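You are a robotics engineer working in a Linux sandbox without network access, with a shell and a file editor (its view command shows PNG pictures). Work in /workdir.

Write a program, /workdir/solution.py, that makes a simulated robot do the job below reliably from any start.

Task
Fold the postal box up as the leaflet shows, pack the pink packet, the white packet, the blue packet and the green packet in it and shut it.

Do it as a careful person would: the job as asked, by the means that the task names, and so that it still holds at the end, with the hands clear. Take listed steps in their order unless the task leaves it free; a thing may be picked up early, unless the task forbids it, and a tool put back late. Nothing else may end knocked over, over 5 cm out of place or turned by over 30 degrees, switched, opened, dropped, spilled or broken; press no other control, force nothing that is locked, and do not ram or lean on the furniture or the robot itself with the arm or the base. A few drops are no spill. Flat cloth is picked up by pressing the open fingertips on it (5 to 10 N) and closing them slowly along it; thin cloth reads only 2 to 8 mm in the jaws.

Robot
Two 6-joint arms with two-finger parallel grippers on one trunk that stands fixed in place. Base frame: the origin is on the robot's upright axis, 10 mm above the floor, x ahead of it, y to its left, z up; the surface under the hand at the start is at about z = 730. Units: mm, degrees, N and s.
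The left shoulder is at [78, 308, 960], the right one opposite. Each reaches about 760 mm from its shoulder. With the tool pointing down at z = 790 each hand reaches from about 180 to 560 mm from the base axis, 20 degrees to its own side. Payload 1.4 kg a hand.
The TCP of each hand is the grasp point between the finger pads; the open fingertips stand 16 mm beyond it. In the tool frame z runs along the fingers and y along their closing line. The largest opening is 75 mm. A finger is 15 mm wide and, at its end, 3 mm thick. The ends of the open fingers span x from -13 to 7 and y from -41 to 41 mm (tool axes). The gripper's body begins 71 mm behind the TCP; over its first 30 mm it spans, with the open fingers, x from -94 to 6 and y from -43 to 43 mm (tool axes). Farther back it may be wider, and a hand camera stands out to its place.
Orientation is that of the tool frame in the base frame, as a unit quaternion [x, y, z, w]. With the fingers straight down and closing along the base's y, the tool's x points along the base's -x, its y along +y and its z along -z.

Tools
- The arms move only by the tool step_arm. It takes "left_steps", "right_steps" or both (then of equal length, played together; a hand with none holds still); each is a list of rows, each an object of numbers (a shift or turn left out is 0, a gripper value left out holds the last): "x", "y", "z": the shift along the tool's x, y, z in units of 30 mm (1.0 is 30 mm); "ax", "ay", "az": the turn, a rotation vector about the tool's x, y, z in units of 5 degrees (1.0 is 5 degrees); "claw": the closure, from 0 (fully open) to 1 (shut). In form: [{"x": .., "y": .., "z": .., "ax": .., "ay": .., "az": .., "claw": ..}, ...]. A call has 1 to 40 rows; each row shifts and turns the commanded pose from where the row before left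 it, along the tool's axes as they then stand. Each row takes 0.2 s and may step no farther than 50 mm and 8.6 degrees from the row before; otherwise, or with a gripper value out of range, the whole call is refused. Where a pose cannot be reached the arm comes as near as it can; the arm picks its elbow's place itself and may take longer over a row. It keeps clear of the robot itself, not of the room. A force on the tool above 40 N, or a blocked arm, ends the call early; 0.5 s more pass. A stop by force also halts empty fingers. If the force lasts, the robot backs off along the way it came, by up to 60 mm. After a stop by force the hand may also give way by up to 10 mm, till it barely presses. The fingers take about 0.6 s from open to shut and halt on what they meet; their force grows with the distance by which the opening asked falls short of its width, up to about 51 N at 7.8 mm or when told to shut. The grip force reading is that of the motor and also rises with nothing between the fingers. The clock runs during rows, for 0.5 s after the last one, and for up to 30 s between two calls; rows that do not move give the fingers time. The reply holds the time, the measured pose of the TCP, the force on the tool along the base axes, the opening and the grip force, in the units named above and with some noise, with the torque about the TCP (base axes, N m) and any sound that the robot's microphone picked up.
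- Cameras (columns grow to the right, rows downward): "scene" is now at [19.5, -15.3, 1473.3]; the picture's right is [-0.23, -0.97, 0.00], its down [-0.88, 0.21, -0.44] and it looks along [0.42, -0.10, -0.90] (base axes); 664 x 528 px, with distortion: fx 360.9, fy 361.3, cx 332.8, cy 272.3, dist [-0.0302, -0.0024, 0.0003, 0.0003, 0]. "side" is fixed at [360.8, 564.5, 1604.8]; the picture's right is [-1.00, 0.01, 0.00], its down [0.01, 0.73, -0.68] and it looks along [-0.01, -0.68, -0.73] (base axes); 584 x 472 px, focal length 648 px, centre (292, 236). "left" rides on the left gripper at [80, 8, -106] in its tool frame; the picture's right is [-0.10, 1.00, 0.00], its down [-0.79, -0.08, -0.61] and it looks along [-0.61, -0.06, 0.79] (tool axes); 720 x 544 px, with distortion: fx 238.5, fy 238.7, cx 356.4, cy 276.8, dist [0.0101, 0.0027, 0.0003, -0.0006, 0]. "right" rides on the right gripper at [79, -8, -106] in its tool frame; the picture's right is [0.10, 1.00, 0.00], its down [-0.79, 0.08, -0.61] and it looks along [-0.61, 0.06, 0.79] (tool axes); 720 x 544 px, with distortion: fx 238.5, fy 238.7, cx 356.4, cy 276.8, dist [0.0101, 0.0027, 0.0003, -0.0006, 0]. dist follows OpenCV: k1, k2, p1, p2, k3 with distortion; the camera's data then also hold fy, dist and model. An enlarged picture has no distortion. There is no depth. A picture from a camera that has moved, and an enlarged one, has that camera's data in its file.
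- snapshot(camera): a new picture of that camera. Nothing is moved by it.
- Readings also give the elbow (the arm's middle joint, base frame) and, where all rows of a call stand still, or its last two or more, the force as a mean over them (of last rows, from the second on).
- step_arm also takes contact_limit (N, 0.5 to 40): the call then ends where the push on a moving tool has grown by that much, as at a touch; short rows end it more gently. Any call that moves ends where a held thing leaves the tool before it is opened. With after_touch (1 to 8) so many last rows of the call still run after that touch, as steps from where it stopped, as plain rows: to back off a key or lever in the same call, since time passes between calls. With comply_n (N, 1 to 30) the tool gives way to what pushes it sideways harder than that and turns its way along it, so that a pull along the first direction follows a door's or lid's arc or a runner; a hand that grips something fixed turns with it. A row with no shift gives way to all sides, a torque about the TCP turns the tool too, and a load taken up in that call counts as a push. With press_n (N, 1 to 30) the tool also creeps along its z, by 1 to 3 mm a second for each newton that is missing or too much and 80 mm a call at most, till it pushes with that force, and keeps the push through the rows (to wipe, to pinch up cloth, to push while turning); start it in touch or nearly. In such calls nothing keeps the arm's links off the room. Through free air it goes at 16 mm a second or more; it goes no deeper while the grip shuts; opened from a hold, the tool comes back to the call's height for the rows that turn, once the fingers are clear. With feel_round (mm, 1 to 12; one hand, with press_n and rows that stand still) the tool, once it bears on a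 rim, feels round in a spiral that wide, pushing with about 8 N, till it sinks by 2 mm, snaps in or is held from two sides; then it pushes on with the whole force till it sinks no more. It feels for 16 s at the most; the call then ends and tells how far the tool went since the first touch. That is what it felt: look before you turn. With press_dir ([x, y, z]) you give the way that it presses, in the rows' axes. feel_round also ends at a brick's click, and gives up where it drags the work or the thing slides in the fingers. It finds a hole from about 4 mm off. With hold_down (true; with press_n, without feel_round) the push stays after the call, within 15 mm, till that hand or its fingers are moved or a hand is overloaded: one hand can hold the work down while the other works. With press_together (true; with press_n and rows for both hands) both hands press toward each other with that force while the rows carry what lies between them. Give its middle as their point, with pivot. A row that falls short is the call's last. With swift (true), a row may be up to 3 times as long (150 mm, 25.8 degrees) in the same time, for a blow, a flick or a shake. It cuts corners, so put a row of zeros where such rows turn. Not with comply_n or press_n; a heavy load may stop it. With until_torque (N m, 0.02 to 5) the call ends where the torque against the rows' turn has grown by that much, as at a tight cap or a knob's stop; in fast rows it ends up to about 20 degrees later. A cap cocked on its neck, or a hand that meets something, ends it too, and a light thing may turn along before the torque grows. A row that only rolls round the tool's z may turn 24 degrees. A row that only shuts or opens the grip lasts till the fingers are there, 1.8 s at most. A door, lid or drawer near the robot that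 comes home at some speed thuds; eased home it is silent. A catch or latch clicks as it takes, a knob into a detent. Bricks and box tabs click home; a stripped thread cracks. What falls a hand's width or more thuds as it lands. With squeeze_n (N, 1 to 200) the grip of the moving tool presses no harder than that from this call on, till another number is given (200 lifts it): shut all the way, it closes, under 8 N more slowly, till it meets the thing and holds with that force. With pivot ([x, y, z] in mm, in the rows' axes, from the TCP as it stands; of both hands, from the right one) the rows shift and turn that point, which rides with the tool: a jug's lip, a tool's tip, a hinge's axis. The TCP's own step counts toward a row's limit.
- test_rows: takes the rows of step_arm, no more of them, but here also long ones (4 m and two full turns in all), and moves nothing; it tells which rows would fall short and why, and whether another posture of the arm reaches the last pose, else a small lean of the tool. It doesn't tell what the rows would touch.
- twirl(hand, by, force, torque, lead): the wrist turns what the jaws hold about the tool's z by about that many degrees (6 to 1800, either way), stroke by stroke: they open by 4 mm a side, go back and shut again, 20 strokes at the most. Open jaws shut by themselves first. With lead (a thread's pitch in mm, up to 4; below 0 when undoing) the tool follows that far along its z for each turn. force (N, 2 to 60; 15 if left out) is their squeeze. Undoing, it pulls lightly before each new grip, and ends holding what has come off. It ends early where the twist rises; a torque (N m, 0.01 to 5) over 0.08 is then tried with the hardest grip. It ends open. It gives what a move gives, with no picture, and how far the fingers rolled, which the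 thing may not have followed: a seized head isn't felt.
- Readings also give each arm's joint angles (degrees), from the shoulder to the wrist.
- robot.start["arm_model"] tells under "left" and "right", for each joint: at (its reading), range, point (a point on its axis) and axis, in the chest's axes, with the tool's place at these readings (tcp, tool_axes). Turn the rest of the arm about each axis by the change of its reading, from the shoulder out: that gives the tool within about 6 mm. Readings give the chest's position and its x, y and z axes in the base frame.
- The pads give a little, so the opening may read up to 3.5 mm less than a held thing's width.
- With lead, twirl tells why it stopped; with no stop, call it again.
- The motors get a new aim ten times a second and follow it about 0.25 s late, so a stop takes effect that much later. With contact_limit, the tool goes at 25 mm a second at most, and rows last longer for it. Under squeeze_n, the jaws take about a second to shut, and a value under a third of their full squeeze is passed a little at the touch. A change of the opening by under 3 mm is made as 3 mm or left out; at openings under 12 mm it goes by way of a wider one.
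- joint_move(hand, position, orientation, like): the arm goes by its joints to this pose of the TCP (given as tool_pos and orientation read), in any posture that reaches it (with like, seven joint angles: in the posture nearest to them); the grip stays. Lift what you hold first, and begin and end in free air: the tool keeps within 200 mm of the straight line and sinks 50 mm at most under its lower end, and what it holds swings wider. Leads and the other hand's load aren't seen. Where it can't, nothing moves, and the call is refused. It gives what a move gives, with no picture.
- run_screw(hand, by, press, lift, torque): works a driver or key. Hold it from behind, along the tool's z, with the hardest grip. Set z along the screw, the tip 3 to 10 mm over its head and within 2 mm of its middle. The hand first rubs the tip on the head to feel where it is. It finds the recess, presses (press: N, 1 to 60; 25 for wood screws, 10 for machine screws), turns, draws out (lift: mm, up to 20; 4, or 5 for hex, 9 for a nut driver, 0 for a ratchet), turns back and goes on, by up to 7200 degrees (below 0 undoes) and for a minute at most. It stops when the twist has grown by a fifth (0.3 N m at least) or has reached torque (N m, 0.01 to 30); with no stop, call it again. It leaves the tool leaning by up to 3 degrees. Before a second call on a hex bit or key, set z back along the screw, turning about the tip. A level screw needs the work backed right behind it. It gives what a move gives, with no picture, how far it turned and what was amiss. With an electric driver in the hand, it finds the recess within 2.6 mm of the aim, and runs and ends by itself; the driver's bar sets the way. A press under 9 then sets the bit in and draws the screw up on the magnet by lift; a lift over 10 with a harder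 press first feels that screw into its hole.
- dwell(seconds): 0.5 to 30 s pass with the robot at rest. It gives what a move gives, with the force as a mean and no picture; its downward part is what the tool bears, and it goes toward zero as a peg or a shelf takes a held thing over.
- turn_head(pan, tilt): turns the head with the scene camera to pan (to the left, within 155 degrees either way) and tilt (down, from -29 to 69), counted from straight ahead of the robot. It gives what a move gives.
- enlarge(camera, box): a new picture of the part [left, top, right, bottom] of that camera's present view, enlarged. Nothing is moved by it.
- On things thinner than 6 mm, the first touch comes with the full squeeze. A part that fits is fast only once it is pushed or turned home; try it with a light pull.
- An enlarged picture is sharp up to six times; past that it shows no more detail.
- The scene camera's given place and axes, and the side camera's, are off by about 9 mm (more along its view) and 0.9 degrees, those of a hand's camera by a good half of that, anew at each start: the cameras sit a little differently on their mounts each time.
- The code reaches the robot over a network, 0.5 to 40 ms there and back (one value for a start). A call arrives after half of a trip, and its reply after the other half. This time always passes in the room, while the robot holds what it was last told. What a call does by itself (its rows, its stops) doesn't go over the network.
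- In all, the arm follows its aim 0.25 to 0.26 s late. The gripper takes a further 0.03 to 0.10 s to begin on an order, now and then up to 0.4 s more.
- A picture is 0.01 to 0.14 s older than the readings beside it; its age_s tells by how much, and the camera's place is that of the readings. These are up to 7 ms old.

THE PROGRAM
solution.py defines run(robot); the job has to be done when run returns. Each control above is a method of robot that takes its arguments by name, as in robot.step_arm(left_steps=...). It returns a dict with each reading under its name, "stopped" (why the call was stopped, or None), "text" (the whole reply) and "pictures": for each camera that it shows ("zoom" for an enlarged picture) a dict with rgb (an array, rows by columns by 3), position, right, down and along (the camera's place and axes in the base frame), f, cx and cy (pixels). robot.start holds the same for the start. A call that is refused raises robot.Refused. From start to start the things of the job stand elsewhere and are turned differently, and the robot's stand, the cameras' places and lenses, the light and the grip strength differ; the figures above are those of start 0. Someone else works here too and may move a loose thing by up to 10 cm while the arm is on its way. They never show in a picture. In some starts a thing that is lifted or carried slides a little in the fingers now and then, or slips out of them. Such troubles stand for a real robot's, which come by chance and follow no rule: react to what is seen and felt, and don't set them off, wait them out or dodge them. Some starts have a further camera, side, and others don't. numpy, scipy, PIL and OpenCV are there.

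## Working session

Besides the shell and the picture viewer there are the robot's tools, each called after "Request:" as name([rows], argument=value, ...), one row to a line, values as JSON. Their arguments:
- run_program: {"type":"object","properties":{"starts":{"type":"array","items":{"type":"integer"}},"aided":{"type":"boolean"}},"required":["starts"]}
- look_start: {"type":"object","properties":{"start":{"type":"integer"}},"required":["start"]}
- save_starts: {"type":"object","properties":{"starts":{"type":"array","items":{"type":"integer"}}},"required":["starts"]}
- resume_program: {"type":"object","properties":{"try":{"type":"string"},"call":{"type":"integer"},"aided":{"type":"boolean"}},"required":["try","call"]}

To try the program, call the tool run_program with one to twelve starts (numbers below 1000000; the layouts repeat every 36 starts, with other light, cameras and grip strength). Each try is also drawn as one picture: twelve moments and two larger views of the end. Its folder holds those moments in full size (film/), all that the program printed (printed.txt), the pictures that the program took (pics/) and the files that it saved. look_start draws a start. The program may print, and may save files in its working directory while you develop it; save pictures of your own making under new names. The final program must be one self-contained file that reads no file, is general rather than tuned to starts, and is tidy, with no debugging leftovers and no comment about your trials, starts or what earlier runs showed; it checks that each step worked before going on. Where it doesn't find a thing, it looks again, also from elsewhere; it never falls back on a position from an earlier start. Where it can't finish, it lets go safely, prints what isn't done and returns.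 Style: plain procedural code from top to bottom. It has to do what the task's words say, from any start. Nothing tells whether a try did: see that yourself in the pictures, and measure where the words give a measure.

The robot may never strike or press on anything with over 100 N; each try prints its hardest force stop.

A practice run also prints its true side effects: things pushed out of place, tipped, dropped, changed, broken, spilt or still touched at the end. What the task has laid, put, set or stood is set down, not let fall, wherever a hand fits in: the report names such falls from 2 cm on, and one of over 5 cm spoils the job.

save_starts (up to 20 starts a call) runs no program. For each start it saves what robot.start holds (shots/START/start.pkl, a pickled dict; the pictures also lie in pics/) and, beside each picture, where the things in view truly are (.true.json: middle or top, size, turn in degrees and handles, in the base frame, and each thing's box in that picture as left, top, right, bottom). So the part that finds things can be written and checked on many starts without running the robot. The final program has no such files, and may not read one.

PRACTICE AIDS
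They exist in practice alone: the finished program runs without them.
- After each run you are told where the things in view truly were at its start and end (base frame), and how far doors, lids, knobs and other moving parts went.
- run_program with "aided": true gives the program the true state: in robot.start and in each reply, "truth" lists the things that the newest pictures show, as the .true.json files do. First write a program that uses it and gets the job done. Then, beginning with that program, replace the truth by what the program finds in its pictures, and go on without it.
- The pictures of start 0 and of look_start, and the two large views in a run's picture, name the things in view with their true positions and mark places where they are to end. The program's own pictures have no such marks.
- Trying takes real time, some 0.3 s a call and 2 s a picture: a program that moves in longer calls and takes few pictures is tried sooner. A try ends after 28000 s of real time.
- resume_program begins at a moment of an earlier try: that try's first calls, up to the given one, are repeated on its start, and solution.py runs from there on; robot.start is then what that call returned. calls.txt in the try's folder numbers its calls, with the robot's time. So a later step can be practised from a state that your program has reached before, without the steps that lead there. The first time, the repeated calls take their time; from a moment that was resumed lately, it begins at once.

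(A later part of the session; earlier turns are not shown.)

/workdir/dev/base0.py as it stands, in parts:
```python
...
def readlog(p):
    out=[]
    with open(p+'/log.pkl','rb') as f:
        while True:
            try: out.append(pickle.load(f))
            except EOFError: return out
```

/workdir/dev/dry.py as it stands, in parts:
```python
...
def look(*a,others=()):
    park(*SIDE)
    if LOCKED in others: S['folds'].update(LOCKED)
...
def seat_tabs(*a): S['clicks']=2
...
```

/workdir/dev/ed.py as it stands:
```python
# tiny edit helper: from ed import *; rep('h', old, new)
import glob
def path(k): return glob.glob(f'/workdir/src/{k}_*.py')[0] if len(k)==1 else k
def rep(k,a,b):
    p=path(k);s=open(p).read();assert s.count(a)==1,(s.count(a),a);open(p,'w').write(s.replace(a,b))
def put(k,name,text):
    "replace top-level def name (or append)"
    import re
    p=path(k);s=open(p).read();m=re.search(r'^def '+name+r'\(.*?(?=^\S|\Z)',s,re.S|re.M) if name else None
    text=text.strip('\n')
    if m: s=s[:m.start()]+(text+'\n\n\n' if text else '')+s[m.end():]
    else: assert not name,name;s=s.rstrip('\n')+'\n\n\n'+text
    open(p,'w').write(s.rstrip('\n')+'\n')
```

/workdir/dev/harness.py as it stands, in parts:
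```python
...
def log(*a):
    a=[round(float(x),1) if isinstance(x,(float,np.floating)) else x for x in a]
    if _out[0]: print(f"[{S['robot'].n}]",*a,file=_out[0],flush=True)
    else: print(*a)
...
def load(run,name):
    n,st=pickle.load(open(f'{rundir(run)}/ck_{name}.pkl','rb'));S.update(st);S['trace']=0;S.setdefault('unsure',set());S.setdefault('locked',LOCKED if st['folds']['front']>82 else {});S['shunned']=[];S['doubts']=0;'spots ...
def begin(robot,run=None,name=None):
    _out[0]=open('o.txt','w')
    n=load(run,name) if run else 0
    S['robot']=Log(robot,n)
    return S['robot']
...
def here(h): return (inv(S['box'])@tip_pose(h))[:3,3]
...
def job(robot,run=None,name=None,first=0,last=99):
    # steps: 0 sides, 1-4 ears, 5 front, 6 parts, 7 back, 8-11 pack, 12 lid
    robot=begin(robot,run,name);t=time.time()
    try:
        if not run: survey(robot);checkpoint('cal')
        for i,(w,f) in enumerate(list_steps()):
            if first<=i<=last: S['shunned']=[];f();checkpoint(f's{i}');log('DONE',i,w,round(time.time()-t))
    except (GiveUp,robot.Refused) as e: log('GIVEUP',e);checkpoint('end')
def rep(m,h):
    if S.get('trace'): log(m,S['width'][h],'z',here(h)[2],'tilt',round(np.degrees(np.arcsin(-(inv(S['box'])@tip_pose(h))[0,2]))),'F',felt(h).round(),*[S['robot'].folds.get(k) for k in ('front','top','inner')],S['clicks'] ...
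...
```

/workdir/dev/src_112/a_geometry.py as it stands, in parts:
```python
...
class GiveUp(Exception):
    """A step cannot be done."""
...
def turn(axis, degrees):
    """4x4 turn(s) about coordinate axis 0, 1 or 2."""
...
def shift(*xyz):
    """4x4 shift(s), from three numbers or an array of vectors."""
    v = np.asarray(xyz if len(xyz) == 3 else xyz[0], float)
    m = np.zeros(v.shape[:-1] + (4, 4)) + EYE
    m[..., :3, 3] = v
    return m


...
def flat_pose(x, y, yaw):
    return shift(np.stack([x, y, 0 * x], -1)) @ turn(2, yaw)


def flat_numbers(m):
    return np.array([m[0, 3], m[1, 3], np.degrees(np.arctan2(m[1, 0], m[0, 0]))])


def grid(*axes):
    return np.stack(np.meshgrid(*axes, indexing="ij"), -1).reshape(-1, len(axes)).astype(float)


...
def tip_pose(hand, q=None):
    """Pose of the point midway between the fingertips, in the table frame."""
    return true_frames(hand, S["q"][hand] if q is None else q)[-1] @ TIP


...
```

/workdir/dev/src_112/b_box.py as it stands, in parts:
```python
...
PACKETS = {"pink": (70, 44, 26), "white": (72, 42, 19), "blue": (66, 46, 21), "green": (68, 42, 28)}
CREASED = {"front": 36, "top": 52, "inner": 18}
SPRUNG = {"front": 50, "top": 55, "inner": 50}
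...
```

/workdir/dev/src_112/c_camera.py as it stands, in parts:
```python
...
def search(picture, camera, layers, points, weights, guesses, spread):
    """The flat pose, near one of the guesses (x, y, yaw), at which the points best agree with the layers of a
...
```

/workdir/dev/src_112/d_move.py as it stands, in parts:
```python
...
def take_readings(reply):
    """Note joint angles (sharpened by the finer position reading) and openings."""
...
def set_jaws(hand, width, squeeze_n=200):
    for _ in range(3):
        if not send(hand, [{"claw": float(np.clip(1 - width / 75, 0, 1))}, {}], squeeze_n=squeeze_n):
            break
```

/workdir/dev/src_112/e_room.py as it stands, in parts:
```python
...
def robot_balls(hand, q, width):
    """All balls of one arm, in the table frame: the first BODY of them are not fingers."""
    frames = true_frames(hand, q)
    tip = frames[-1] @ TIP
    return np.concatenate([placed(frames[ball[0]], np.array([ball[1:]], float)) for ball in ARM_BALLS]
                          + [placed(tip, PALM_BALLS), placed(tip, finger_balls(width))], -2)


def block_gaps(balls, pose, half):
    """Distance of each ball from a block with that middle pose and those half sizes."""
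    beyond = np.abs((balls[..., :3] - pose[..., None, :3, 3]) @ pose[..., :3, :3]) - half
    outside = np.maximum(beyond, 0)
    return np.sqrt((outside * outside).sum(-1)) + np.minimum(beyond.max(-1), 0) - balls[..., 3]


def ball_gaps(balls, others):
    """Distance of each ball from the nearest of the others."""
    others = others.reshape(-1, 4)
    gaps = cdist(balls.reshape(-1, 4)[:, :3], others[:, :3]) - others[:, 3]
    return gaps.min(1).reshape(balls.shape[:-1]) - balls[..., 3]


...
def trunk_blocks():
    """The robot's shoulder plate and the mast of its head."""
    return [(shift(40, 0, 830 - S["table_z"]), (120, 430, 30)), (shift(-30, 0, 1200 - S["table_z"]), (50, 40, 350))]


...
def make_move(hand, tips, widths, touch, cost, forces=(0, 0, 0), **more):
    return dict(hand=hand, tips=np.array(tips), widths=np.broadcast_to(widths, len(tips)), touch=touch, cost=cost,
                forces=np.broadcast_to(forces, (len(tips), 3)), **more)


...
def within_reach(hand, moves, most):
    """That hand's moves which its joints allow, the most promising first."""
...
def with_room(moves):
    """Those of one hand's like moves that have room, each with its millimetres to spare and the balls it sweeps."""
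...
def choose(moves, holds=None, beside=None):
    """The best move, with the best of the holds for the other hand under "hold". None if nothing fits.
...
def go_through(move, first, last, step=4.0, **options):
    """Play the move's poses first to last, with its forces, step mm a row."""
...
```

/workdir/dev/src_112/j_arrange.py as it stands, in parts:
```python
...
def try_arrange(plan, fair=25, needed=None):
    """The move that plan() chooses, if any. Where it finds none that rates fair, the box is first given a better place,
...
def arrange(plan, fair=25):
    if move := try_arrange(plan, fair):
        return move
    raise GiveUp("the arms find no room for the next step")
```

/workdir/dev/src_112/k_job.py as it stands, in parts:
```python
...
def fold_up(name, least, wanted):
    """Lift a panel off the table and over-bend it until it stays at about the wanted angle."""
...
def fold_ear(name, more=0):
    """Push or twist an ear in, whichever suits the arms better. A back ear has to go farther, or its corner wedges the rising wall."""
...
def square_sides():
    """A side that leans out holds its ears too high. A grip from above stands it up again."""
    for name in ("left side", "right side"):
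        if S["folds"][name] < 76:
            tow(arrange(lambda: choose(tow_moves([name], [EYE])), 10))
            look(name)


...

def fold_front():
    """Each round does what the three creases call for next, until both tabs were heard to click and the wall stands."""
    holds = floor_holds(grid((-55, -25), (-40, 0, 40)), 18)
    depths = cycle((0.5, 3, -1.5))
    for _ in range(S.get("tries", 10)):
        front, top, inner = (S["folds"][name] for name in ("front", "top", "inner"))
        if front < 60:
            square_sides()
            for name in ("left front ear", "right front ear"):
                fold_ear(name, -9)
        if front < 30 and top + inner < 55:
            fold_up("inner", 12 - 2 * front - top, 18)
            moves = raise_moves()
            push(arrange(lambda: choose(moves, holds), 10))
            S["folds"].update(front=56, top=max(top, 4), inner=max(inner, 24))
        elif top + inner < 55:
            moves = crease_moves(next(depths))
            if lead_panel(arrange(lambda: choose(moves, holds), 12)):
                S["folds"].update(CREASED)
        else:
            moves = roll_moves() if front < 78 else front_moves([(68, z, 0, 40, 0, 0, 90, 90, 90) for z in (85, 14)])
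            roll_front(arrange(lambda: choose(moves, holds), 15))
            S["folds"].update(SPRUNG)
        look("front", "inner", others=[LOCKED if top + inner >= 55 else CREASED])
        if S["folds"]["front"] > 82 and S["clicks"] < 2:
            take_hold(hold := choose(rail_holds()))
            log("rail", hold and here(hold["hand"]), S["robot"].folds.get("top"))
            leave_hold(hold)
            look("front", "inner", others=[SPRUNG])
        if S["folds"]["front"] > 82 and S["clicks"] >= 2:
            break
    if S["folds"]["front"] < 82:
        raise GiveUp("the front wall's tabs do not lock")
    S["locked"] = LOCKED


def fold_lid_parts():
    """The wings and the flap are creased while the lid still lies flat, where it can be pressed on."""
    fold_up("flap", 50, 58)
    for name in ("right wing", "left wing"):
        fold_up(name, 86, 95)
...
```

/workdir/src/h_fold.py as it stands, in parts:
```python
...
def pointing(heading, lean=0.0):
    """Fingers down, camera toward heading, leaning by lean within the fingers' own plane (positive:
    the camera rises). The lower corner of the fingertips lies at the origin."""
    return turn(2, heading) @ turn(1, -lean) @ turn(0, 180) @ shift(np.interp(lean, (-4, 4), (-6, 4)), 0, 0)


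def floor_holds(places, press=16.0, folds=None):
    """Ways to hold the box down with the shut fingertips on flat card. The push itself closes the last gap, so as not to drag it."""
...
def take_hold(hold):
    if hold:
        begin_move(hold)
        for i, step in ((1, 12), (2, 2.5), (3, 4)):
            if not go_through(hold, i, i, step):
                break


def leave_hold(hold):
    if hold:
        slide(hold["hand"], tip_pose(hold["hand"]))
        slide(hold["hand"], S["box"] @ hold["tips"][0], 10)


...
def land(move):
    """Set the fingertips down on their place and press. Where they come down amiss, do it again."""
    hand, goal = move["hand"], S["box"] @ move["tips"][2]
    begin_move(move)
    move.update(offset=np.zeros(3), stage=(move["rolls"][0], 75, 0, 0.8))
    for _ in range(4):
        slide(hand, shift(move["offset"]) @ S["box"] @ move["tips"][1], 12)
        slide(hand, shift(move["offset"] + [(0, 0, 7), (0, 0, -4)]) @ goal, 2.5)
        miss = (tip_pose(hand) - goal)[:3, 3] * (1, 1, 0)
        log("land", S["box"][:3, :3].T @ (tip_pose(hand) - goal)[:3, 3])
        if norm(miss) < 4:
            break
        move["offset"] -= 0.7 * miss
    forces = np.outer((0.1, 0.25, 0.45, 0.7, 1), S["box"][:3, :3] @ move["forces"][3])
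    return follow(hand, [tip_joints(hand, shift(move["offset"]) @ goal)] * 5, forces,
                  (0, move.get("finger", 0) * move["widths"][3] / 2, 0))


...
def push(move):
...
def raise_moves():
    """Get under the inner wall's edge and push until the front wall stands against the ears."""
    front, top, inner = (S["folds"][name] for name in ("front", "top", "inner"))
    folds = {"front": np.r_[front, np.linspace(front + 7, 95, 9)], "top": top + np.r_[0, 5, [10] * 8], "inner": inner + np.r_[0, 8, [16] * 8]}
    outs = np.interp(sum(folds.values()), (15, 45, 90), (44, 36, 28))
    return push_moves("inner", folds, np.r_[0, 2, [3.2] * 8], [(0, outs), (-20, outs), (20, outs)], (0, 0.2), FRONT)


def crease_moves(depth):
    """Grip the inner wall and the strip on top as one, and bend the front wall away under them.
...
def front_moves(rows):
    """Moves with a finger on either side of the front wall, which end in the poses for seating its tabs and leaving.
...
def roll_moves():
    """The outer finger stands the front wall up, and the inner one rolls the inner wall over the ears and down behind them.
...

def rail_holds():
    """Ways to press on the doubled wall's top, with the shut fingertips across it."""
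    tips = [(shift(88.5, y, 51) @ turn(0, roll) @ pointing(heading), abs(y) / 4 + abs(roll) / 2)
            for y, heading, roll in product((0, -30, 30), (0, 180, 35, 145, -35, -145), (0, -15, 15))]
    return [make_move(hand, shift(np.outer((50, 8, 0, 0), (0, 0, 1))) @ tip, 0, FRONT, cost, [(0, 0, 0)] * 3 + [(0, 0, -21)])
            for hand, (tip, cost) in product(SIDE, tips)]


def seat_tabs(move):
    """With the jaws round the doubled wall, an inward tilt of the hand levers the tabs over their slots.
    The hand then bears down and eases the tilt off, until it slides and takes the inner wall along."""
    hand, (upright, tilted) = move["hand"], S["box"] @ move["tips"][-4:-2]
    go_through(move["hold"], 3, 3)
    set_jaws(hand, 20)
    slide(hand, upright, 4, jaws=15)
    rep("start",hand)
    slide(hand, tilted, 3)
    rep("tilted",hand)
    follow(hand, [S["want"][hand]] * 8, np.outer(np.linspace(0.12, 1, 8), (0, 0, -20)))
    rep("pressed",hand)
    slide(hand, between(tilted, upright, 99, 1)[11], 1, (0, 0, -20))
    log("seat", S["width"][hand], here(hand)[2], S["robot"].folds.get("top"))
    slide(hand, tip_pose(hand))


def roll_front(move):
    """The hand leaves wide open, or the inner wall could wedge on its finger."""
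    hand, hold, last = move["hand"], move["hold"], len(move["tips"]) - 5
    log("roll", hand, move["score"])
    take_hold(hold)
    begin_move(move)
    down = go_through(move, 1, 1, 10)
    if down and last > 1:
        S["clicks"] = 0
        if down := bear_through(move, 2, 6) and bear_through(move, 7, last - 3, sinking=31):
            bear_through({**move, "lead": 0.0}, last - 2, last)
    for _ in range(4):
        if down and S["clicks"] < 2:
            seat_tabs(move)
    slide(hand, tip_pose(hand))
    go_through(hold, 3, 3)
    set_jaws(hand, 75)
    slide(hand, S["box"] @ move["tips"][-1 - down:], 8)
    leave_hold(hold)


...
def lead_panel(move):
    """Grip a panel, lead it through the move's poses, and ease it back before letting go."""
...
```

```bash
cd /workdir/dev; cat > t_crease.py <<'E'
import glob,re,sys,os
for d in sorted(glob.glob('/workdir/runs/*_start*')):
    r=int(d[14:17])
    if r<int(sys.argv[1]) or not os.path.exists(d+'/o.txt'): continue
    o=open(d+'/o.txt').read()
    if 'DONE 4' not in o: continue
    o=o.split('DONE 4')[1].split('DONE 5')[0];out=[];last=None
    for l in o.split('\n'):
        w=l.split()
        if len(w)<2: continue
        if w[1] in('lift','nip','push','lead','roll','rail'): last=w[1]
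        if w[1]=='seat': out.append('s'+w[-1].split('.')[0])
        if w[1]=='look' and last in('push','lead','roll','rail'):
            g=lambda k:(re.search(k+r' (-?\d+/-?\d+)',l) or [0,'='])[1]
            if g('front')!='=':
                t=last[0].upper()+' '+' '.join(g(k) for k in('front','top','inner'))
                t=re.sub(r'(-?\d+)/(-?\d+)',lambda m:m[2] if abs(int(m[1])-int(m[2]))<9 else m[0],t)
                out.append('OK' if last in('roll','rail') and g('front').endswith(('/89','/90')) else t+';')
            last=None
    if out: print(d[14:].replace('_start',' '),*out)
E
python3 t_crease.py 98
```

```text
098 41 P 49 = 14; L 37 54 23/13; OK
098 48 P 48 = 18; L 38 52 16; R 49 = 52; R 51 52 61; OK
103 57 P 49 9 12; L 37 54 11; R 106/78 78/50 102/74;
103 60 P 48 = 20; L 30 54 28/19; R 46 = 38; OK
103 72 P 63/3 = 17/31; L 45/3 41/-2 18; R 71/2 53/-0 35/18; R 78/2 78/-2 102/14; R 70/2 54/-2 37/14; R 72/2 52/-2 34/14;
103 76 P 49 8 18; L 44 = 17; R 50 59/49 51/64; R 51 59/49 51/64; OK
108 110 P 48 11/1 24; L 35 = 22; s77 s79 OK
108 112 P 49 8 12; L 38 53 24/11; s79 OK
108 114 P 49 = 17; L 45 = 15; s74 s76 s77 s79 OK OK
108 116 P 48 = 17; L 34 48 15; s66 s68 s69 s68 R 51 59/44 51/66; s68 s68 s68 s69 R 51 60/45 53/68; s68 s69 s69 s66 R 51 58/44 50/66; s68 s68 s69 s69 R 52 59/45 51/67; s69 s71 s71 s71 OK OK
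108 117 P 48 = 20; L 51 37/5 18; R 55 37/17 18/27; s57 s59 s56 s59 R 56 59/33 51/72; s54 s59 s57 s59 R 56 58/34 50/72; s7 s48 s58 s59 R 56 59/33 52/75; s56 s59 s59 s59 R 56 59/33 51/75; s53 s60 s60 s60 R 56 59/34 51/75; s58 s60 s60 s55 R 56 59/34 52/75; s3 s8 s49 s58 R 56 59/31 52/79;
108 121 P 46 10/1 19/29; L 36 = 22; s76 s79 OK
108 122 P 49 = 17; L 39 = 15; s73 s78 s79 OK
109 110 P 49 = 17; L 28 = 17; s75 s79 s80 OK
109 114 P 48 = 13; L 35 55 23/12; s69 s77 s79 OK
109 116 P 44 16/2 19/30; L 40 = 24; s69 s68 s71 s73 OK OK
109 117 P 49 1 22; L 36 = 20; s77 s79 OK
109 135 P 49 = 14; L 43 = 21/12; s78 s81 OK
109 147 P 49 34/2 15; L 30 51 15; s76 s79 OK
109 167 P 50 = 13; L 37 48/58 24/12; s79 OK
109 176 P 46 4 24; L 27 = 24; s78 s80 OK
109 177 P 48 = 17; L 45 = 15; s75 s79 s79 OK
110 159 P 44 1 19/28; L 42 = 22; s79 OK
110 176 P 47 1 22; L 32 = 20; s79 OK
110 177 P 46 1 25; L 31 55 22; s80 OK
110 223 P 50 = 20; L 40 = 16; s78 s79 OK
110 227 P 49 = 16; L 37 = 15; s83 OK
110 232 P 48 1 21; L 39 = 19; s79 OK
110 233 P 46 13/1 26; L 41 = 22; s77 s79 OK
110 234 P 46 34/1 18/28; L 33 = 25; s79 OK
110 235 P 50 = 17; L 29 56 16; R 49 56 24; s79 OK
110 236 P 48 = 24; L 37 = 21; s78 s79 OK
110 238 P 48 9 20/11; L 34 57 26/10; s77 s81 OK
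110 244 P 49 = 17; L 36 53 16; s69 s78 s80 OK
112 11 P 48 = 17; L 44 53 26/13; s76 s79 OK
112 16 P 50 = 16; L 30 48/59 24/14; s81 OK
112 176 P 49 = 18; L 42 = 26/15; s80 OK
112 177 P 48 = 16; L 45 = 15; s74 s80 OK
112 20 P 48 = 20; L 28 = 19; s77 s79 OK
112 236 P 49 34/1 17; L 38 = 25/16; s75 s79 OK
112 29 P 49 = 17; L 28 52 17; s79 OK
112 30 P 36/50 21/1 18; L 26/35 = 31/16; s77 s79 OK
112 31 P 48 = 16; L 38 = 15; s77 s79 OK
112 34 P 48 = 18; L 28 = 22; s73 s78 s79 OK
112 35 P 49 = 16; L 36 52 15; s79 s80 OK
112 5 P 47 34/1 22; L 17 34/0 21; P 17 15/0 21; P 49 = 22; L 30 46/21 19/42; s53 s58 s59 s58 R 51 58/34 49/72; s53 s59 s58 s56 R 51 58/34 48/72; s58 s59 s58 s59 R 51 58/34 49/72; s54 s55 s59 s56 R 51 58/34 49/73; s55 s59 s59 s59 R 51 58/34 50/73;
```

```bash
cd /workdir/dev && cat > e_.py <<'E'
from ed import *
put('h','rail_holds','''
def rail_holds():
    """Ways to press on the doubled wall's top, with the shut fingertips across it."""
    tips = [(shift(86.5, y, 52) @ turn(0, roll) @ pointing(heading), abs(y) / 8 + abs(roll) / 4)
            for y, heading, roll in product((0, -30, 30, -55, 55, -80, 80), (0, 180, 35, 145, -35, -145), (0, -14, 14, -27, 27))]
    return [make_move(hand, shift(np.outer((50, 8, 0, 0), (0, 0, 1))) @ tip, 0, FRONT, cost, [(0, 0, 0)] * 3 + [(0, 0, -21)], folds=LOCKED)
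            for hand, (tip, cost) in product(SIDE, tips)]


def with_rail(moves, holds, rails):
    """The best of the moves that also leave the other hand room on the wall's top."""
    spaced = choose(moves, rails)
    move = spaced and choose([spaced], holds)
    return move and {**move, "rail": spaced["hold"], "score": min(move["score"], spaced["score"] + 15)}
''')
rep('h','''    for _ in range(4):
        if down and S["clicks"] < 2:
            seat_tabs(move)
''','''    for tries in range(4):
        if down and S["clicks"] < 2:
            if tries == 1 and "rail" in move:
                S["folds"].update(LOCKED)
                leave_hold(hold)
                take_hold(hold := move["rail"])
                log("rail", here(hold["hand"]), S["robot"].folds.get("top"))
            seat_tabs(move, hold)
''')
rep('h','def seat_tabs(move):','def seat_tabs(move, hold):')
rep('h','''    go_through(move["hold"], 3, 3)
    set_jaws(hand, 20)''','''    go_through(hold, 3, 3)
    set_jaws(hand, 20)''')
put('k','fold_front','''
def fold_front():
    """Each round does what the three creases call for next, until both tabs were heard to click and the wall stands.
    Where rolling the wall over is not enough, the other hand presses on its top as well."""
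    holds, rails = floor_holds(grid((-55, -25), (-40, 0, 40)), 18), rail_holds()
    depths, rolled = cycle((0.5, -0.5, 2)), S.get("rolled", 0)
    for _ in range(S.get("tries", 12)):
        front, top, inner = (S["folds"][name] for name in ("front", "top", "inner"))
        creased = top + inner >= 55
        if front < 60:
            square_sides()
            for name in ("left front ear", "right front ear"):
                fold_ear(name, -9)
        if front < 30 and not creased:
            fold_up("inner", 12 - 2 * front - top, 18)
            moves = raise_moves()
            push(arrange(lambda: choose(moves, holds), 10))
            S["folds"].update(RAISED)
        elif not creased:
            moves = crease_moves(next(depths))
            if lead_panel(arrange(lambda: choose(moves, holds), 12)):
                S["folds"].update(CREASED)
        else:
            moves = roll_moves() if front < 78 else front_moves([(68, z, 0, 40, 0, 0, 90, 90, 90) for z in (85, 14)])
            folds = dict(S["folds"])
            roll_front(rolled and try_arrange(lambda: with_rail(moves, holds, rails), 10) or arrange(lambda: choose(moves, holds), 15))
            S["folds"], rolled = {**folds, **SPRUNG}, True
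        look("front", "inner", others=[LOCKED if creased else CREASED])
        if S["folds"]["top"] + S["folds"]["inner"] < 55 or front < 30 and not creased:
            S["folds"].update({name: min(S["folds"][name], RAISED[name]) for name in ("top", "inner")})
        if S["folds"]["front"] > 82 and S["clicks"] < 2:
            take_hold(hold := choose(rails))
            log("rail", hold and here(hold["hand"]), S["robot"].folds.get("top"))
            leave_hold(hold)
            look("front", "inner", others=[SPRUNG])
        if S["folds"]["front"] > 82 and S["clicks"] >= 2:
            break
    if S["folds"]["front"] < 82:
        raise GiveUp("the front wall's tabs do not lock")
    S["locked"] = LOCKED
''')
rep('b','CREASED = {','RAISED = {"front": 50, "top": 3, "inner": 22}\nCREASED = {')
E
python3 e_.py; cd ..; cat > solution.py <<'E'
exec(open('/workdir/dev/harness.py').read())
def run(robot):
    S.update(rolled=1,tries=2);job(robot,(112,5),'656',5,5)
E
python3 dev/dry.py 700
```

```text
[656] place [ 390. -130.   42.] 17.6 70 overhang -80.0
[656] tow [445.1 -75.5  54.4] ('left', array([ 390., -130.,   42.]), 60) []
[665] roll left 27.3
[715] CHECKPOINT s5
[715] DONE 5 roll the front wall over the ears 11
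 dry time 10.7
```

```bash
cd /workdir/dev; cat > q_.py <<'E'
from t_pk import *
load((112,5),'656')
holds, rails = floor_holds(grid((-55, -25), (-40, 0, 40)), 18), rail_holds()
moves=roll_moves();S['packets']={}
for p in [(445,-75,54),(430,10,78),(390,10,78),(390,-50,66),(390,-130,42),(450,-90,42),(350,-90,60),(430,-70,78),(430,-70,90)]:
    S['box']=flat_pose(*np.array(p,float))
    a=choose(moves,rails);b=a and choose([a],holds);c=choose(moves,holds)
    d=lambda m:m and (round(m['score']),round(m['cost']),m['tips'][-1][1,3].round(),m['tips'][-1][1,:3].round(1))
    print(p,d(a),a and d(a['hold']),b and round(b['score']),c and round(c['score']))
E
python3 q_.py | sed 's/np.float64//g;s/array//g'
```

```text
(445, -75, 54) None None None 40
(430, 10, 78) None None None 35
(390, 10, 78) None None None 26
(390, -50, 66) None None None 23
(390, -130, 42) (12, 14, (40.0), ([ 0.9, -0. , -0.4])) (7, 14, (-56.0), ([ 0.5, -0.7,  0.5])) 40 40
(450, -90, 42) None None None None
(350, -90, 60) (-12, 14, (40.0), ([ 0.9, -0. , -0.4])) (16, 14, (-81.0), ([ 0.6, -0.8,  0.2])) -1 18
(430, -70, 78) None None None 39
(430, -70, 90) None None None 38
```

```bash
cd /workdir/dev; cat > q_.py <<'E'
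from t_pk import *
load((112,5),'656')
holds = floor_holds(grid((-55, -25), (-40, 0, 40)), 18)
def rail_holds():
    tips = [(shift(86.5, y, 52) @ turn(0, roll) @ turn(1,pitch)@ pointing(heading), abs(y) / 8 + np.hypot(roll,pitch) / 4,(y,heading,roll,pitch))
            for y, heading, roll,pitch in product((-70, 70, -95, 95), (0, 180, 45, 135, -45, -135), (0, -14, 14, -27, 27,-38,38),(0,-20,20))]
    return [make_move(hand, shift(np.outer((50, 8, 0, 0), (0, 0, 1))) @ tip, 0, FRONT+('left side','right side'), cost, [(0, 0, 0)] * 3 + [(0, 0, -21)], folds=LOCKED,tag=tag)
            for hand, (tip, cost,tag) in product(SIDE, tips)]
rails=rail_holds()
moves=front_moves([(68, z, 0, 40, 0, 0, 90, 90, 90) for z in (14,)]);S['packets']={}
moves=[{**m,'tag':t} for m,t in zip(moves,product(SIDE, (0, -22, 22, -45, 45), (90, -90), (-25, -12, 0, 12)))]
for p in [(445,-75,54),(430,10,78),(390,-50,66),(430,-70,78)]:
    S['box']=flat_pose(*np.array(p,float))
    A=with_room(within_reach('left',moves,999));B=with_room(within_reach('right',rails,9999))
    held=np.array([h['balls'][-1] for h in B]);out=[]
    for m in A:
        g=ball_gaps(held,m['balls'][:-1]);i=g.min(1).argmax();out.append((round(g[i].min()),m['tag'][1:],B[i]['tag'],int(g[i].argmin()),round(B[i]['score']),round(m['score'])))
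    print(p,len(A),len(B),*sorted(out)[::-1][:3],sep='\n  ')
E
python3 q_.py | sed 's/np.float64//g;s/array//g'
```

```text
(445, -75, 54)
  5
  110
  (35, (45, 90, -25), (-70, 45, 27, -20), 60, 4, 16)
  (14, (22, 90, -25), (-70, 45, 27, -20), 60, 4, 19)
  (-7, (0, 90, -25), (-70, 45, 27, -20), 13, 4, 22)
(430, 10, 78)
  15
  94
  (12, (-45, 90, -12), (70, -135, -38, -20), 20, -5, 20)
  (7, (-22, 90, -12), (95, -135, -38, 0), 4, -8, 23)
  (1, (-45, 90, -25), (95, -135, -38, 0), 30, -8, 16)
(390, -50, 66)
  13
  144
  (58, (45, 90, -25), (-95, 45, 27, -20), 60, -13, 16)
  (36, (22, 90, -25), (-95, 45, 27, -20), 60, -13, 19)
  (20, (45, 90, -12), (-95, 45, 27, -20), 13, -13, 20)
(430, -70, 78)
  9
  148
  (0, (-45, 90, -25), (95, 180, -38, -20), 32, 4, 16)
  (-6, (45, 90, -25), (-95, 135, -14, -20), 50, 12, 16)
  (-6, (0, 90, -25), (70, 180, -38, 20), 37, -5, 22)
```

```bash
cd /workdir/dev && cat > e_.py <<'E'
from ed import *
put('h','rail_holds','''
def rail_holds(places, pitches):
    """Ways to press on the doubled wall's top, with the shut fingertips across it."""
    tips = [(shift(86.5 + pitch / 10, y, 52) @ turn(0, roll) @ turn(1, pitch) @ pointing(heading), abs(y) / 20 + np.hypot(roll, pitch) / 4)
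            for y, heading, roll, pitch in product(places, (0, 180, 40, 140, -40, -140), (0, -14, 14, -27, 27), pitches)]
    return [make_move(hand, shift(np.outer((50, 8, 0, 0), (0, 0, 1))) @ tip, 0, FRONT, cost, [(0, 0, 0)] * 3 + [(0, 0, -21)], folds=LOCKED)
            for hand, (tip, cost) in product(SIDE, tips)]
''')
rep('k','18), rail_holds()','18), rail_holds((-55, 55, -85, 85), (0, -18, -33))')
rep('k','choose(rails))','choose(rail_holds((0, -30, 30), [0])))')
E
python3 e_.py; cat > q_.py <<'E'
from t_pk import *
load((112,5),'656')
holds, rails = floor_holds(grid((-55, -25), (-40, 0, 40)), 18), rail_holds((-55, 55, -85, 85), (0, -18, -33))
moves=roll_moves();S['packets']={}
seats=[{**m,**{k:m[k][-4:] for k in('tips','widths','forces')},'folds':LOCKED} for m in moves]
for p in [(445,-75,54),(430,10,78),(390,10,66),(390,-50,66),(390,-130,42),(410,-90,48),(350,-90,60),(390,-70,54),(390,10,54)]:
    S['box']=flat_pose(*np.array(p,float))
    a=choose(moves,rails);b=a and choose([a],holds);c=choose(seats,rails)
    d=lambda m:m and (round(m['score']),round(m['cost']),m['tips'][-1][1,3].round(),m['tips'][-1][:3,2].round(1))
    print(p,d(a),a and d(a['hold']),b and round(b['score']),c and round(c['score']))
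E
python3 q_.py | sed 's/np.float64//g;s/array//g'
```

```text
(445, -75, 54) (33, 14, (40.0), ([ 0. , -0.4, -0.9])) (17, 13, (-85.0), ([ 0.5,  0.2, -0.8])) 40 33
(430, 10, 78) (-11, 14, (40.0), ([ 0. , -0.4, -0.9])) (-1, 13, (-86.0), ([ 0.5,  0.2, -0.8])) 35 -11
(390, 10, 66) (33, 14, (40.0), ([ 0. , -0.4, -0.9])) (17, 13, (-85.0), ([ 0.5,  0.2, -0.8])) 36 33
(390, -50, 66) (33, 14, (40.0), ([ 0. , -0.4, -0.9])) (17, 13, (-86.0), ([ 0.5,  0.2, -0.8])) 36 33
(390, -130, 42) (36, 14, (40.0), ([ 0. , -0.4, -0.9])) (20, 10, (-85.0), ([ 0.3,  0.2, -0.9])) 40 9
(410, -90, 48) (36, 14, (40.0), ([ 0. , -0.4, -0.9])) (20, 10, (-85.0), ([ 0.3,  0.2, -0.9])) 40 36
(350, -90, 60) (27, 11, (17.0), ([ 0. , -0.4, -0.9])) (18, 12, (-85.0), ([ 0.3,  0.4, -0.8])) 26 15
(390, -70, 54) (36, 14, (40.0), ([ 0. , -0.4, -0.9])) (20, 10, (-85.0), ([ 0.3,  0.2, -0.9])) 40 36
(390, 10, 54) (34, 10, (39.0), ([ 0. , -0.2, -1. ])) (15, 15, (-86.0), ([ 0.5,  0.4, -0.7])) 32 33
```

```bash
cd /workdir/dev && cat > e_.py <<'E'
from ed import *
rep('h','''                S["folds"].update(LOCKED)
''','''                S["folds"].update(front=90, top=90, inner=90)
''')
rep('k','''            folds = dict(S["folds"])
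''','')
rep('k','''            S["folds"], rolled = {**folds, **SPRUNG}, True
''','''            S["folds"].update(SPRUNG)
            rolled = True
''')
E
python3 e_.py; cd ..; cat > solution.py <<'E'
exec(open('/workdir/dev/harness.py').read())
def run(robot):
    robot=begin(robot,(112,5),'656');S.update(rolled=1,tries=2,trace=1)
    try: fold_front()
    except GiveUp as e: log(e)
def trace(*a): pass
E
sed -i 's/S\[.robot.\].box\[2\])$/S["robot"].box and S["robot"].box[2])/' dev/harness.py; python3 dev/dry.py 300
```

```text
[656] roll left 39.6
 dry time 1.3
```

Request:
resume_program(try="112_start5", call=656, aided=true)

```text
start 5: the program ran to its end; ended at 1470 s after 71 calls; force stops 2, the hardest at 47 N; side effects: none; picture: runs/114_start5/film.png
truly, at the start (base frame, mm): postal box middle [381.0, -161.0, 745.0], turned 140.0 degrees; packet middle [570.0, 20.0, 756.0], turned -130.0 degrees; postal box inside top [380.0, -163.0, 746.0], turned 140.0 degrees; packet middle [583.0, 258.0, 753.0], turned -56.0 degrees; packet middle [585.0, 146.0, 754.0], turned -4.0 degrees; packet middle [702.0, -26.0, 757.0], turned -122.0 degrees; postal box back wall middle [307.0, -250.0, 745.0], turned to -0.0 degrees (shut 90.0, open 0.0); postal box right side middle [281.0, -77.0, 745.0], turned to 0.0 degrees (shut 90.0, open 0.0); postal box left side middle [481.0, -246.0, 745.0], turned to 0.0 degrees (shut 90.0, open 0.0); postal box right back ear middle [207.0, -165.0, 745.0], turned to 0.0 degrees (shut 90.0, open 0.0); postal box front wall middle [456.0, -73.0, 745.0], turned to -0.0 degrees (shut 90.0, open 0.0); postal box left back ear middle [407.0, -334.0, 745.0], turned to 0.0 degrees (shut 90.0, open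 0.0); postal box wall top middle [473.0, -52.0, 745.0], turned to -0.0 degrees (shut 90.0, open 0.0); postal box lid middle [235.0, -334.0, 745.0], turned to 0.0 degrees (shut 90.0, open 0.0); postal box right front ear middle [357.0, 13.0, 745.0], turned to -0.0 degrees (shut 90.0, open 0.0); postal box left front ear middle [557.0, -156.0, 745.0], turned to -0.0 degrees (shut 90.0, open 0.0)
truly, at the end (base frame, mm): postal box middle [462.0, -95.0, 745.0], turned 145.0 degrees; packet middle [335.0, -660.0, 756.0], turned 128.0 degrees; postal box inside top [461.0, -97.0, 746.0], turned 145.0 degrees; packet middle [583.0, 258.0, 753.0], turned -56.0 degrees; packet middle [585.0, 146.0, 754.0], turned -4.0 degrees; packet middle [702.0, -26.0, 757.0], turned -122.0 degrees; postal box lid flap middle [270.0, -366.0, 745.0], turned to 0.1 degrees (shut 90.0, open 0.0); postal box leaflet middle [538.0, -430.0, 876.0], turned -131.0 degrees; postal box lid middle [331.0, -280.0, 745.0], turned to -0.1 degrees (shut 90.0, open 0.0); postal box left lid wing middle [428.0, -352.0, 745.0], turned to 0.1 degrees (shut 90.0, open 0.0); postal box right lid wing middle [231.0, -212.0, 745.0], turned to 0.1 degrees (shut 90.0, open 0.0); postal box left back ear middle [475.0, -216.0, 769.0], turned to 84.0 degrees (shut 90.0, open 0.0); postal box back wall middle [395.0, -190.0, 745.0], turned to 0.1 degrees (shut 90.0, open 0.0)
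truly, parts that move: postal box back wall turns from 90 (shut) to 0 (open) degrees: -0 at the start, -1 to 2 on the way, 0.1 at the end; postal box right side turns from 90 (shut) to 0 (open) degrees: 0 at the start, 0 to 138.6 on the way, 89 at the end; postal box left side turns from 90 (shut) to 0 (open) degrees: 0 at the start, 0 to 136.8 on the way, 89 at the end; postal box right back ear turns from 90 (shut) to 0 (open) degrees: 0 at the start, -8.5 to 157.4 on the way, 83.8 at the end; postal box front wall turns from 90 (shut) to 0 (open) degrees: -0 at the start, -0.1 to 93.7 on the way, 89.5 at the end; postal box left back ear turns from 90 (shut) to 0 (open) degrees: 0 at the start, -4.8 to 159.2 on the way, 84 at the end; postal box wall top turns from 90 (shut) to 0 (open) degrees: -0 at the start, -0 to 83.4 on the way, 81.6 at the end; postal box lid turns from 90 (shut) to 0 (open) degrees: 0 at the start, -0.1 to 1.1 on the way, -0.1 at the end
```

```bash
cd /workdir; grep -v -E "TEXT|left the tool" runs/114_start5/o.txt | cut -c1-130 | head -60
```

```text
[656] roll left 39.6
[688] start 13.2 z 15.4 tilt 1 F [ 1. -1. -5.] 90.3 52.7 119.7 0 0
[689] tilted 14.7 z 17.4 tilt -13 F [1. 2. 6.] 90.6 58.7 120.7 0 0
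[690] pressed 14.1 z 10.6 tilt -11 F [  1.   2. -13.] 90.6 58.2 121.2 0 0
[691] STOPPED stopped in row 7 (left hand): the force on the tool passed its limit at 47 N (the readings are from after the stop);
[691] seat 15.3 8.2 54.7
[695] settle False 0.2
[700] rail [ 79.3 -84.   48.8] 59.4
[703] start 14.7 z 7.7 tilt 1 F [1. 1. 3.] 90.0 69.4 107.2 0 0
[704] tilted 16.8 z 10.6 tilt -12 F [1. 2. 6.] 90.5 69.4 110.6 0 0
[705] pressed 16.8 z 5.0 tilt -12 F [  1.   1. -14.] 90.5 70.1 110.0 0 0
[707] seat 14.4 1.0 68.1
[711] start 15.3 z 8.0 tilt 1 F [0. 1. 4.] 90.0 80.9 98.1 2 0
[712] tilted 16.8 z 12.0 tilt -13 F [1. 0. 5.] 90.5 82.8 97.7 2 0
[713] pressed 16.5 z 6.1 tilt -12 F [  1.   1. -15.] 90.5 83.1 97.5 2 0
[715] seat 13.8 1.0 83.3
[723] settle False 0.1
[725] settle False 0.1
[727] look [454. -87.  55.] err [-0.3 -0.1 -0.3] 0.94 1.00 front 90/90 inner 102/97
```

```bash
cd /workdir; cat > dev/an <<'E'
#!/usr/bin/env python3
# anomalies per start: dev/an run
import sys,glob,re
from collections import Counter
for d in sorted(glob.glob(f'/workdir/runs/{int(sys.argv[1]):03d}_start*')):
    o=open(d+'/o.txt').read();out=[]
    for i,part in enumerate(re.split(r'DONE \d+.*\n',o)):
        c=Counter();x=[]
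        for l in part.split('\n'):
            w=l.split()
            if len(w)<2: continue
            n=w[0][1:-1]
            if w[1] in('lift','nip','push','lead','roll','shut','tow','aside','draw','fetch','grip','rail','seat'): c[w[1]]+=1
            if w[1]=='tow' and 'None' in l: x.append('towNONE@'+n)
            if w[1]=='grip' and not 35<float(w[-1])<52: x.append(f'grip{w[-1]}@{n}')
            if w[1]=='put' and not 35<float(w[3])<52 and not x[-1:]==[] and not x[-1].startswith('grip'): x.append(f'lost@{n}')
            if w[1]=='way' and 'False' in l: x.append('noway@'+n)
            if w[1]=='STOPPED' and 'left the tool' not in l and 'short by 0.0' not in l: x.append(('F'+re.search(r'at (\d+) N',l)[1] if 'force' in l else 'meet' if 'meet' in l else 'block' if 'block' in l else 'reach')+'@'+n)
            if w[1]=='TEXT' and 'thud' in l: x.append('THUD@'+n)
            if w[1]=='place' and float(l.split(']')[2].split()[0])<0 and i!=8: x.append('place'+l.split(']')[2].split()[0]+'@'+n)
            if w[1]=='look':
                e=re.search(r'err (\[.*?\]|False) (\S+) (\S+) ?(.*)',l);v=[abs(float(t)) for t in e[1].strip('[]').split()] if e[1]!='False' else [0]
                if max(v)>3.5: x.append(f'ERR{max(v):.0f}@{n}')
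                if float(e[2])<.7: x.append(f'low{e[2]}@{n}')
                for k,a,b in re.findall(r'(\w+) (-?\d+)/(-?\d+)',e[4]):
                    if abs(int(a)-int(b))>15 and k not in('top','inner'): x.append(f'{k}{a}/{b}@{n}')
        if c or x: out.append(f'{i}:'+''.join(f'{k[:2]}{v}' for k,v in c.items())+(' '+' '.join(x[:8]) if x else ''))
    print(d[14:].replace('_start',' '),'OK' if 'DONE 9' in o else o.strip().split('\n')[-2][:70],'|',' '.join(out))
E
chmod +x dev/an; dev/an 112
```

```text
112 11 OK | 0:li6ni4 1:as1gr1to1le1 2:le1 3:pu1 4:as2gr2to1le1 5:li1pu1le1to1ro1se2 6:li9ni6to1 7:le1pu1 8:gr5fe1 9:sh1 flap54/89@1042
112 16 OK | 0:li6ni6 1:as1gr1to1le1 2:le1 3:pu1 4:pu1 5:to1li1pu1le1ro1se1 6:li8ni7to2 7:to1le1pu1 8:as1gr8fe2 F40@992 block@996 grip0.0@997 F40@1005 block@1009 grip0.0@1010 9:sh1 flap56/89@1121
112 176 OK | 0:li11ni7as1gr1to1 F40@185 1:to1pu1 2:le1pu1 3:pu1 4:le1 5:li1pu1as2gr2to1le1ro1se1 6:li9ni6to1 7:to1le1pu1 8:gr4 9:sh1 flap60/86@1203 RW108/92@1203
112 177 OK | 0:li5ni6 1:as3gr2to1le1 2:pu1 3:pu2 4:pu1 5:to2li1pu1le1ro1se2 6:to2li10ni6 meet@704 meet@705 meet@714 meet@725 meet@726 7:le1as2gr2to1pu1 place-4.6@947 8:gr11as1to3 noway@1012 noway@1022 noway@1032 noway@1068 noway@1078 noway@1088 9:to1sh1 flap49/85@1245
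112 20 [1274] GIVEUP the lid does not stay shut | 0:li6ni6 1:to1pu1 2:pu1 3:pu1 4:pu1 5:to2li2pu1as1gr1le1ro1se2 6:li11ni7to1 7:le1pu1 8:gr6fe2to1 9:sh4
112 236 OK | 0:li8ni6 1:to1pu1 2:to1le1 3:pu1 4:to1le1 5:li1pu1le1ro1se2 front32/48@534 6:li12ni4to1 7:le1pu1 8:gr6fe2to1 9:sh1 flap61/89@1116
112 29 OK | 0:li7ni5 1:as1gr1to1le1 2:le1 3:pu1 4:to1pu1 5:as1gr1to1li1pu1le1ro1se1 meet@545 6:li9ni5as1gr1to1 7:le1pu1 8:gr5to1fe1 9:sh1
112 30 OK | 0:li6ni6to1 F40@111 1:as1gr1to1le1 2:le1 3:pu1 4:as1gr1to1le1 5:li1to1pu1le1ro1se2 ERR5@531 ERR4@540 6:li9ni4to1 7:le1pu1 8:gr5to1 block@928 block@932 grip0.0@933 9:sh1 flap62/85@1074
112 31 OK | 0:li6ni6to1 1:as1gr1to1le1 2:to1le1 3:le1 4:as1gr1to1le1 5:li1as1gr1to1pu1le1ro1se2 6:li8ni6to3 7:to1le1pu1 8:gr4to1 9:sh1 flap60/86@1117
112 34 OK | 0:li7ni5to1 1:to1pu1 2:pu1le1 3:pu1 4:pu1 5:li1pu1as1gr1to1le1ro1se3 6:li9ni4to1 7:le1pu1 8:gr4to1 9:sh1
112 35 OK | 0:li8ni5 1:to1pu1 2:to1le1 3:le1pu1 4:to1le1 5:li1to2pu1as1gr1le1ro1se2 6:li11ni6to2 7:le1pu1 8:gr6to1fe1 ERR31@1078 9:sh1 flap48/86@1221
112 5 [929] GIVEUP the front wall's tabs do not lock | 0:li6ni5 1:as1gr1to1le1 2:le1 3:pu1 4:as1gr1to2le1 5:li1pu3le2ro5se20to1 F40@468 F51@685 F45@893
```

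```bash
cd /workdir; dev/s 112 16 975 1035; dev/s 112 30 915 950; dev/s 112 177 1000 1110; dev/s 112 35 1060 1100
```

```text
112_start16  back 30 LBE 89/84; there pink [-2 0 2]  grip pink left 57 43 way 19 66 put pink 43 [3 0 2]  back 30 LBE 89/84;  back 31 LBE 89/84; STOPPED@992 stopped in row 9 right hand: the force on the tool passed its limit at 40 N the readings a there white [1 -1 -1]  STOPPED@996 stopped in row 6 right hand: the arm was blocked forearm on something outside; the command grip white right 57 0 put white 0 [-653 -184 51]  back 29; STOPPED@1005 stopped in row 12 right hand: the force on the tool passed its limit at 40 N the readings  there white [1 -1 0]  STOPPED@1009 stopped in row 6 right hand: the arm was blocked forearm on something outside; the command grip white right 51 0 put white 0 [-564 -146 85]  back 30; there white [-4 -1 0]  grip white right 51 41 way 94 155 put white 41 [-3 0 2]  back 30;  back 30;
112_start30 back 30 lid 0; <7@924 2461s>
 back 30; STOPPED@928 stopped in row 13 right hand: the arm was blocked; the commanded pose is now the measured  there pink [-0 1 0]  STOPPED@932 stopped in row 6 right hand: the arm was blocked forearm on something outside; the command grip pink right 51 0 put pink 0 [-707 -200 81] back 30; there pink [1 0 1]  grip pink right 40 43 way 97 125 put pink 43 [-0 -0 4]
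112_start177 back 30 lid 0 ERR[0.3 2.6 0.1]@1005; <7@1005 2572s>
 back 29 ERR[-0.1 2.6 0.2]@1006; faint scene green 55 there pink [3 -0 -179]  grip pink right 28 43 way False put pink 43 [-156 -314 -0] back 29; faint scene green 57 there pink [2 -0 -177]  grip pink right 17 43 way False put pink 43 [-157 -315 -0] back 29; faint scene green 57 there pink [-5 1 2]  grip pink right 15 43 way False put pink 43 [-157 -316 -1] back 29; faint scene green 56 place[430 -110 90] 27 faint scene green 57 aside green [630 -243 5] right [350 -380 -15] 15 faint right green 46 there green [8 -1 1]  grip green right 14 43 way 77 185 put green 43 [-0 3 -0] tow RS 89; there pink [-6 0 2]  grip pink right 25 43 way False put pink 43 [-204 -325 -0] back 28; faint scene green 57 there pink [-6 0 2]  grip pink right 15 43 way False put pink 43 [-203 -327 -0] back 28; faint scene green 56 there pink [-8 0 0]  grip pink right 11 43 way False put pink 43 [-205 -329 -0] back 28; faint scene green 57 there pink [-8 0 2]  grip pink right 5 43 way 73 93 put pink 43 [-0 -3 3] back 28; faint scene green 56 back 28; faint scene green 57
112_start35 back 27 lid 2/-2; <7@1063 2804s>
 back 27; there pink [2 0 -5]  grip pink left 58 43 way 44 65 put pink 43 [1 0 9] back 34 lid 8/-2 flap 49/55 RW 81/91 LBE 93/89 LW 99/92 ERR[-2.1 -31. -10.4]@1078; place[450 10 78] -103 there pink [1 1 -0]  grip pink left 9 43 way 14 65 put pink 43 [-1 4 12] back 29 lid 5/-2 flap 50/55 LW 97/92; back 29 lid 4/-2 LW 96/92; place[470 -50 60] 43 tow
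```

```bash
cd /workdir/dev; grep -h -E "aside" ../runs/112_start16/o.txt ../runs/112_start30/o.txt| cut -c1-100; cat > q_.py <<'E'
from t_pk import *
ims=[]
for r,ck,ns in (((112,16),'s7',(992,996,1005,1009)),((112,30),'s7',(928,932))):
  load(r,ck)
  for n,c,k,rp in readlog(r):
    if n in ns:
        take_readings(rp);b=robot_balls('right',S['q']['right'],S['width']['right'])
        print(n,rp['stopped'][16:90],S['q']['right'].round(),'tip',tip_pose('right')[:3,3].round(),'F',rp['right_ft_force'],'plate',block_gaps(b[4:],*trunk_blocks()[0]).min().round(),'leaf',block_gaps(b[4:],*S['obstacles'][0]).min().round(),block_gaps(b[4:],*S['obstacles'][0]).argmin()+4,'wrist',b[9,:3].round())
    if n-1 in ns[::2] and rp.get('pictures'): ims.append(list(rp['pictures'].values())[0]['rgb'])
    if n in (ns[0]-3,ns[0]-2,ns[0]-1) and 'scene' in rp.get('pictures',{}): ims.append(rp['pictures']['scene']['rgb'])
  print(flat_numbers(S['obstacles'][0][0]))
ims=[cv2.resize(i,(560,430)) for i in ims][:4]
while len(ims)%2: ims.append(0*ims[0])
cv2.imwrite('a.png',np.vstack([np.hstack(ims[i:i+2]) for i in range(0,len(ims),2)])[...,::-1])
E
python3 q_.py
```

```text
[315] aside white [515.2 143.7 153. ] right [ 370.  -590.   -43.1] 7
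[944] aside green [602.3 229.5   0.3] left [630. 280.  -2.] 53
[325] aside white [464.4  86.   36.2] left [590.  260.   -4.3] 39
[419] aside pink [587.8   0.7  97.5] right [ 300. -700.  -59.] 23
992  (right hand): the force on the tool passed its limit at 40 N (the reading [-42.  41.  84.  42.  92.   6.] tip [ 376. -599.   62.] F [-0.2, 0.3, -0.7] plate 150.0 leaf 73.0 98 wrist [ 416. -637.  262.]
996  (right hand): the arm was blocked (forearm on something outside); the com [-42.  41.  86.  32.  93.   6.] tip [ 401. -621.   56.] F [-1.0, 0.0, 1.2] plate 160.0 leaf 69.0 98 wrist [ 421. -639.  262.]
1005 2 (right hand): the force on the tool passed its limit at 40 N (the readin [-43.  50.  62.  67.  91.   6.] tip [ 366. -592.   85.] F [3.6, -3.6, 0.7] plate 184.0 leaf 77.0 98 wrist [ 433. -664.  269.]
1009  (right hand): the arm was blocked (forearm on something outside); the com [-43.  51.  59.  71.  91.   7.] tip [ 365. -590.   88.] F [1.3, -0.9, 1.4] plate 190.0 leaf 77.0 98 wrist [ 436. -666.  268.]
[ 639.  -373.4 -141.9]
928 3 (right hand): the arm was blocked; the commanded pose is now the measure [-60.  56.  53.  66.  90.   0.] tip [ 307. -691.   85.] F [3.4, -6.1, 1.0] plate 201.0 leaf 65.0 90 wrist [ 358. -774.  269.]
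932  (right hand): the arm was blocked (forearm on something outside); the com [-60.  58.  50.  67.  91.  -1.] tip [ 304. -697.   85.] F [2.5, -4.4, 1.1] plate 205.0 leaf 70.0 90 wrist [ 358. -779.  269.]
[ 554.5 -460.8 -125.4]
```

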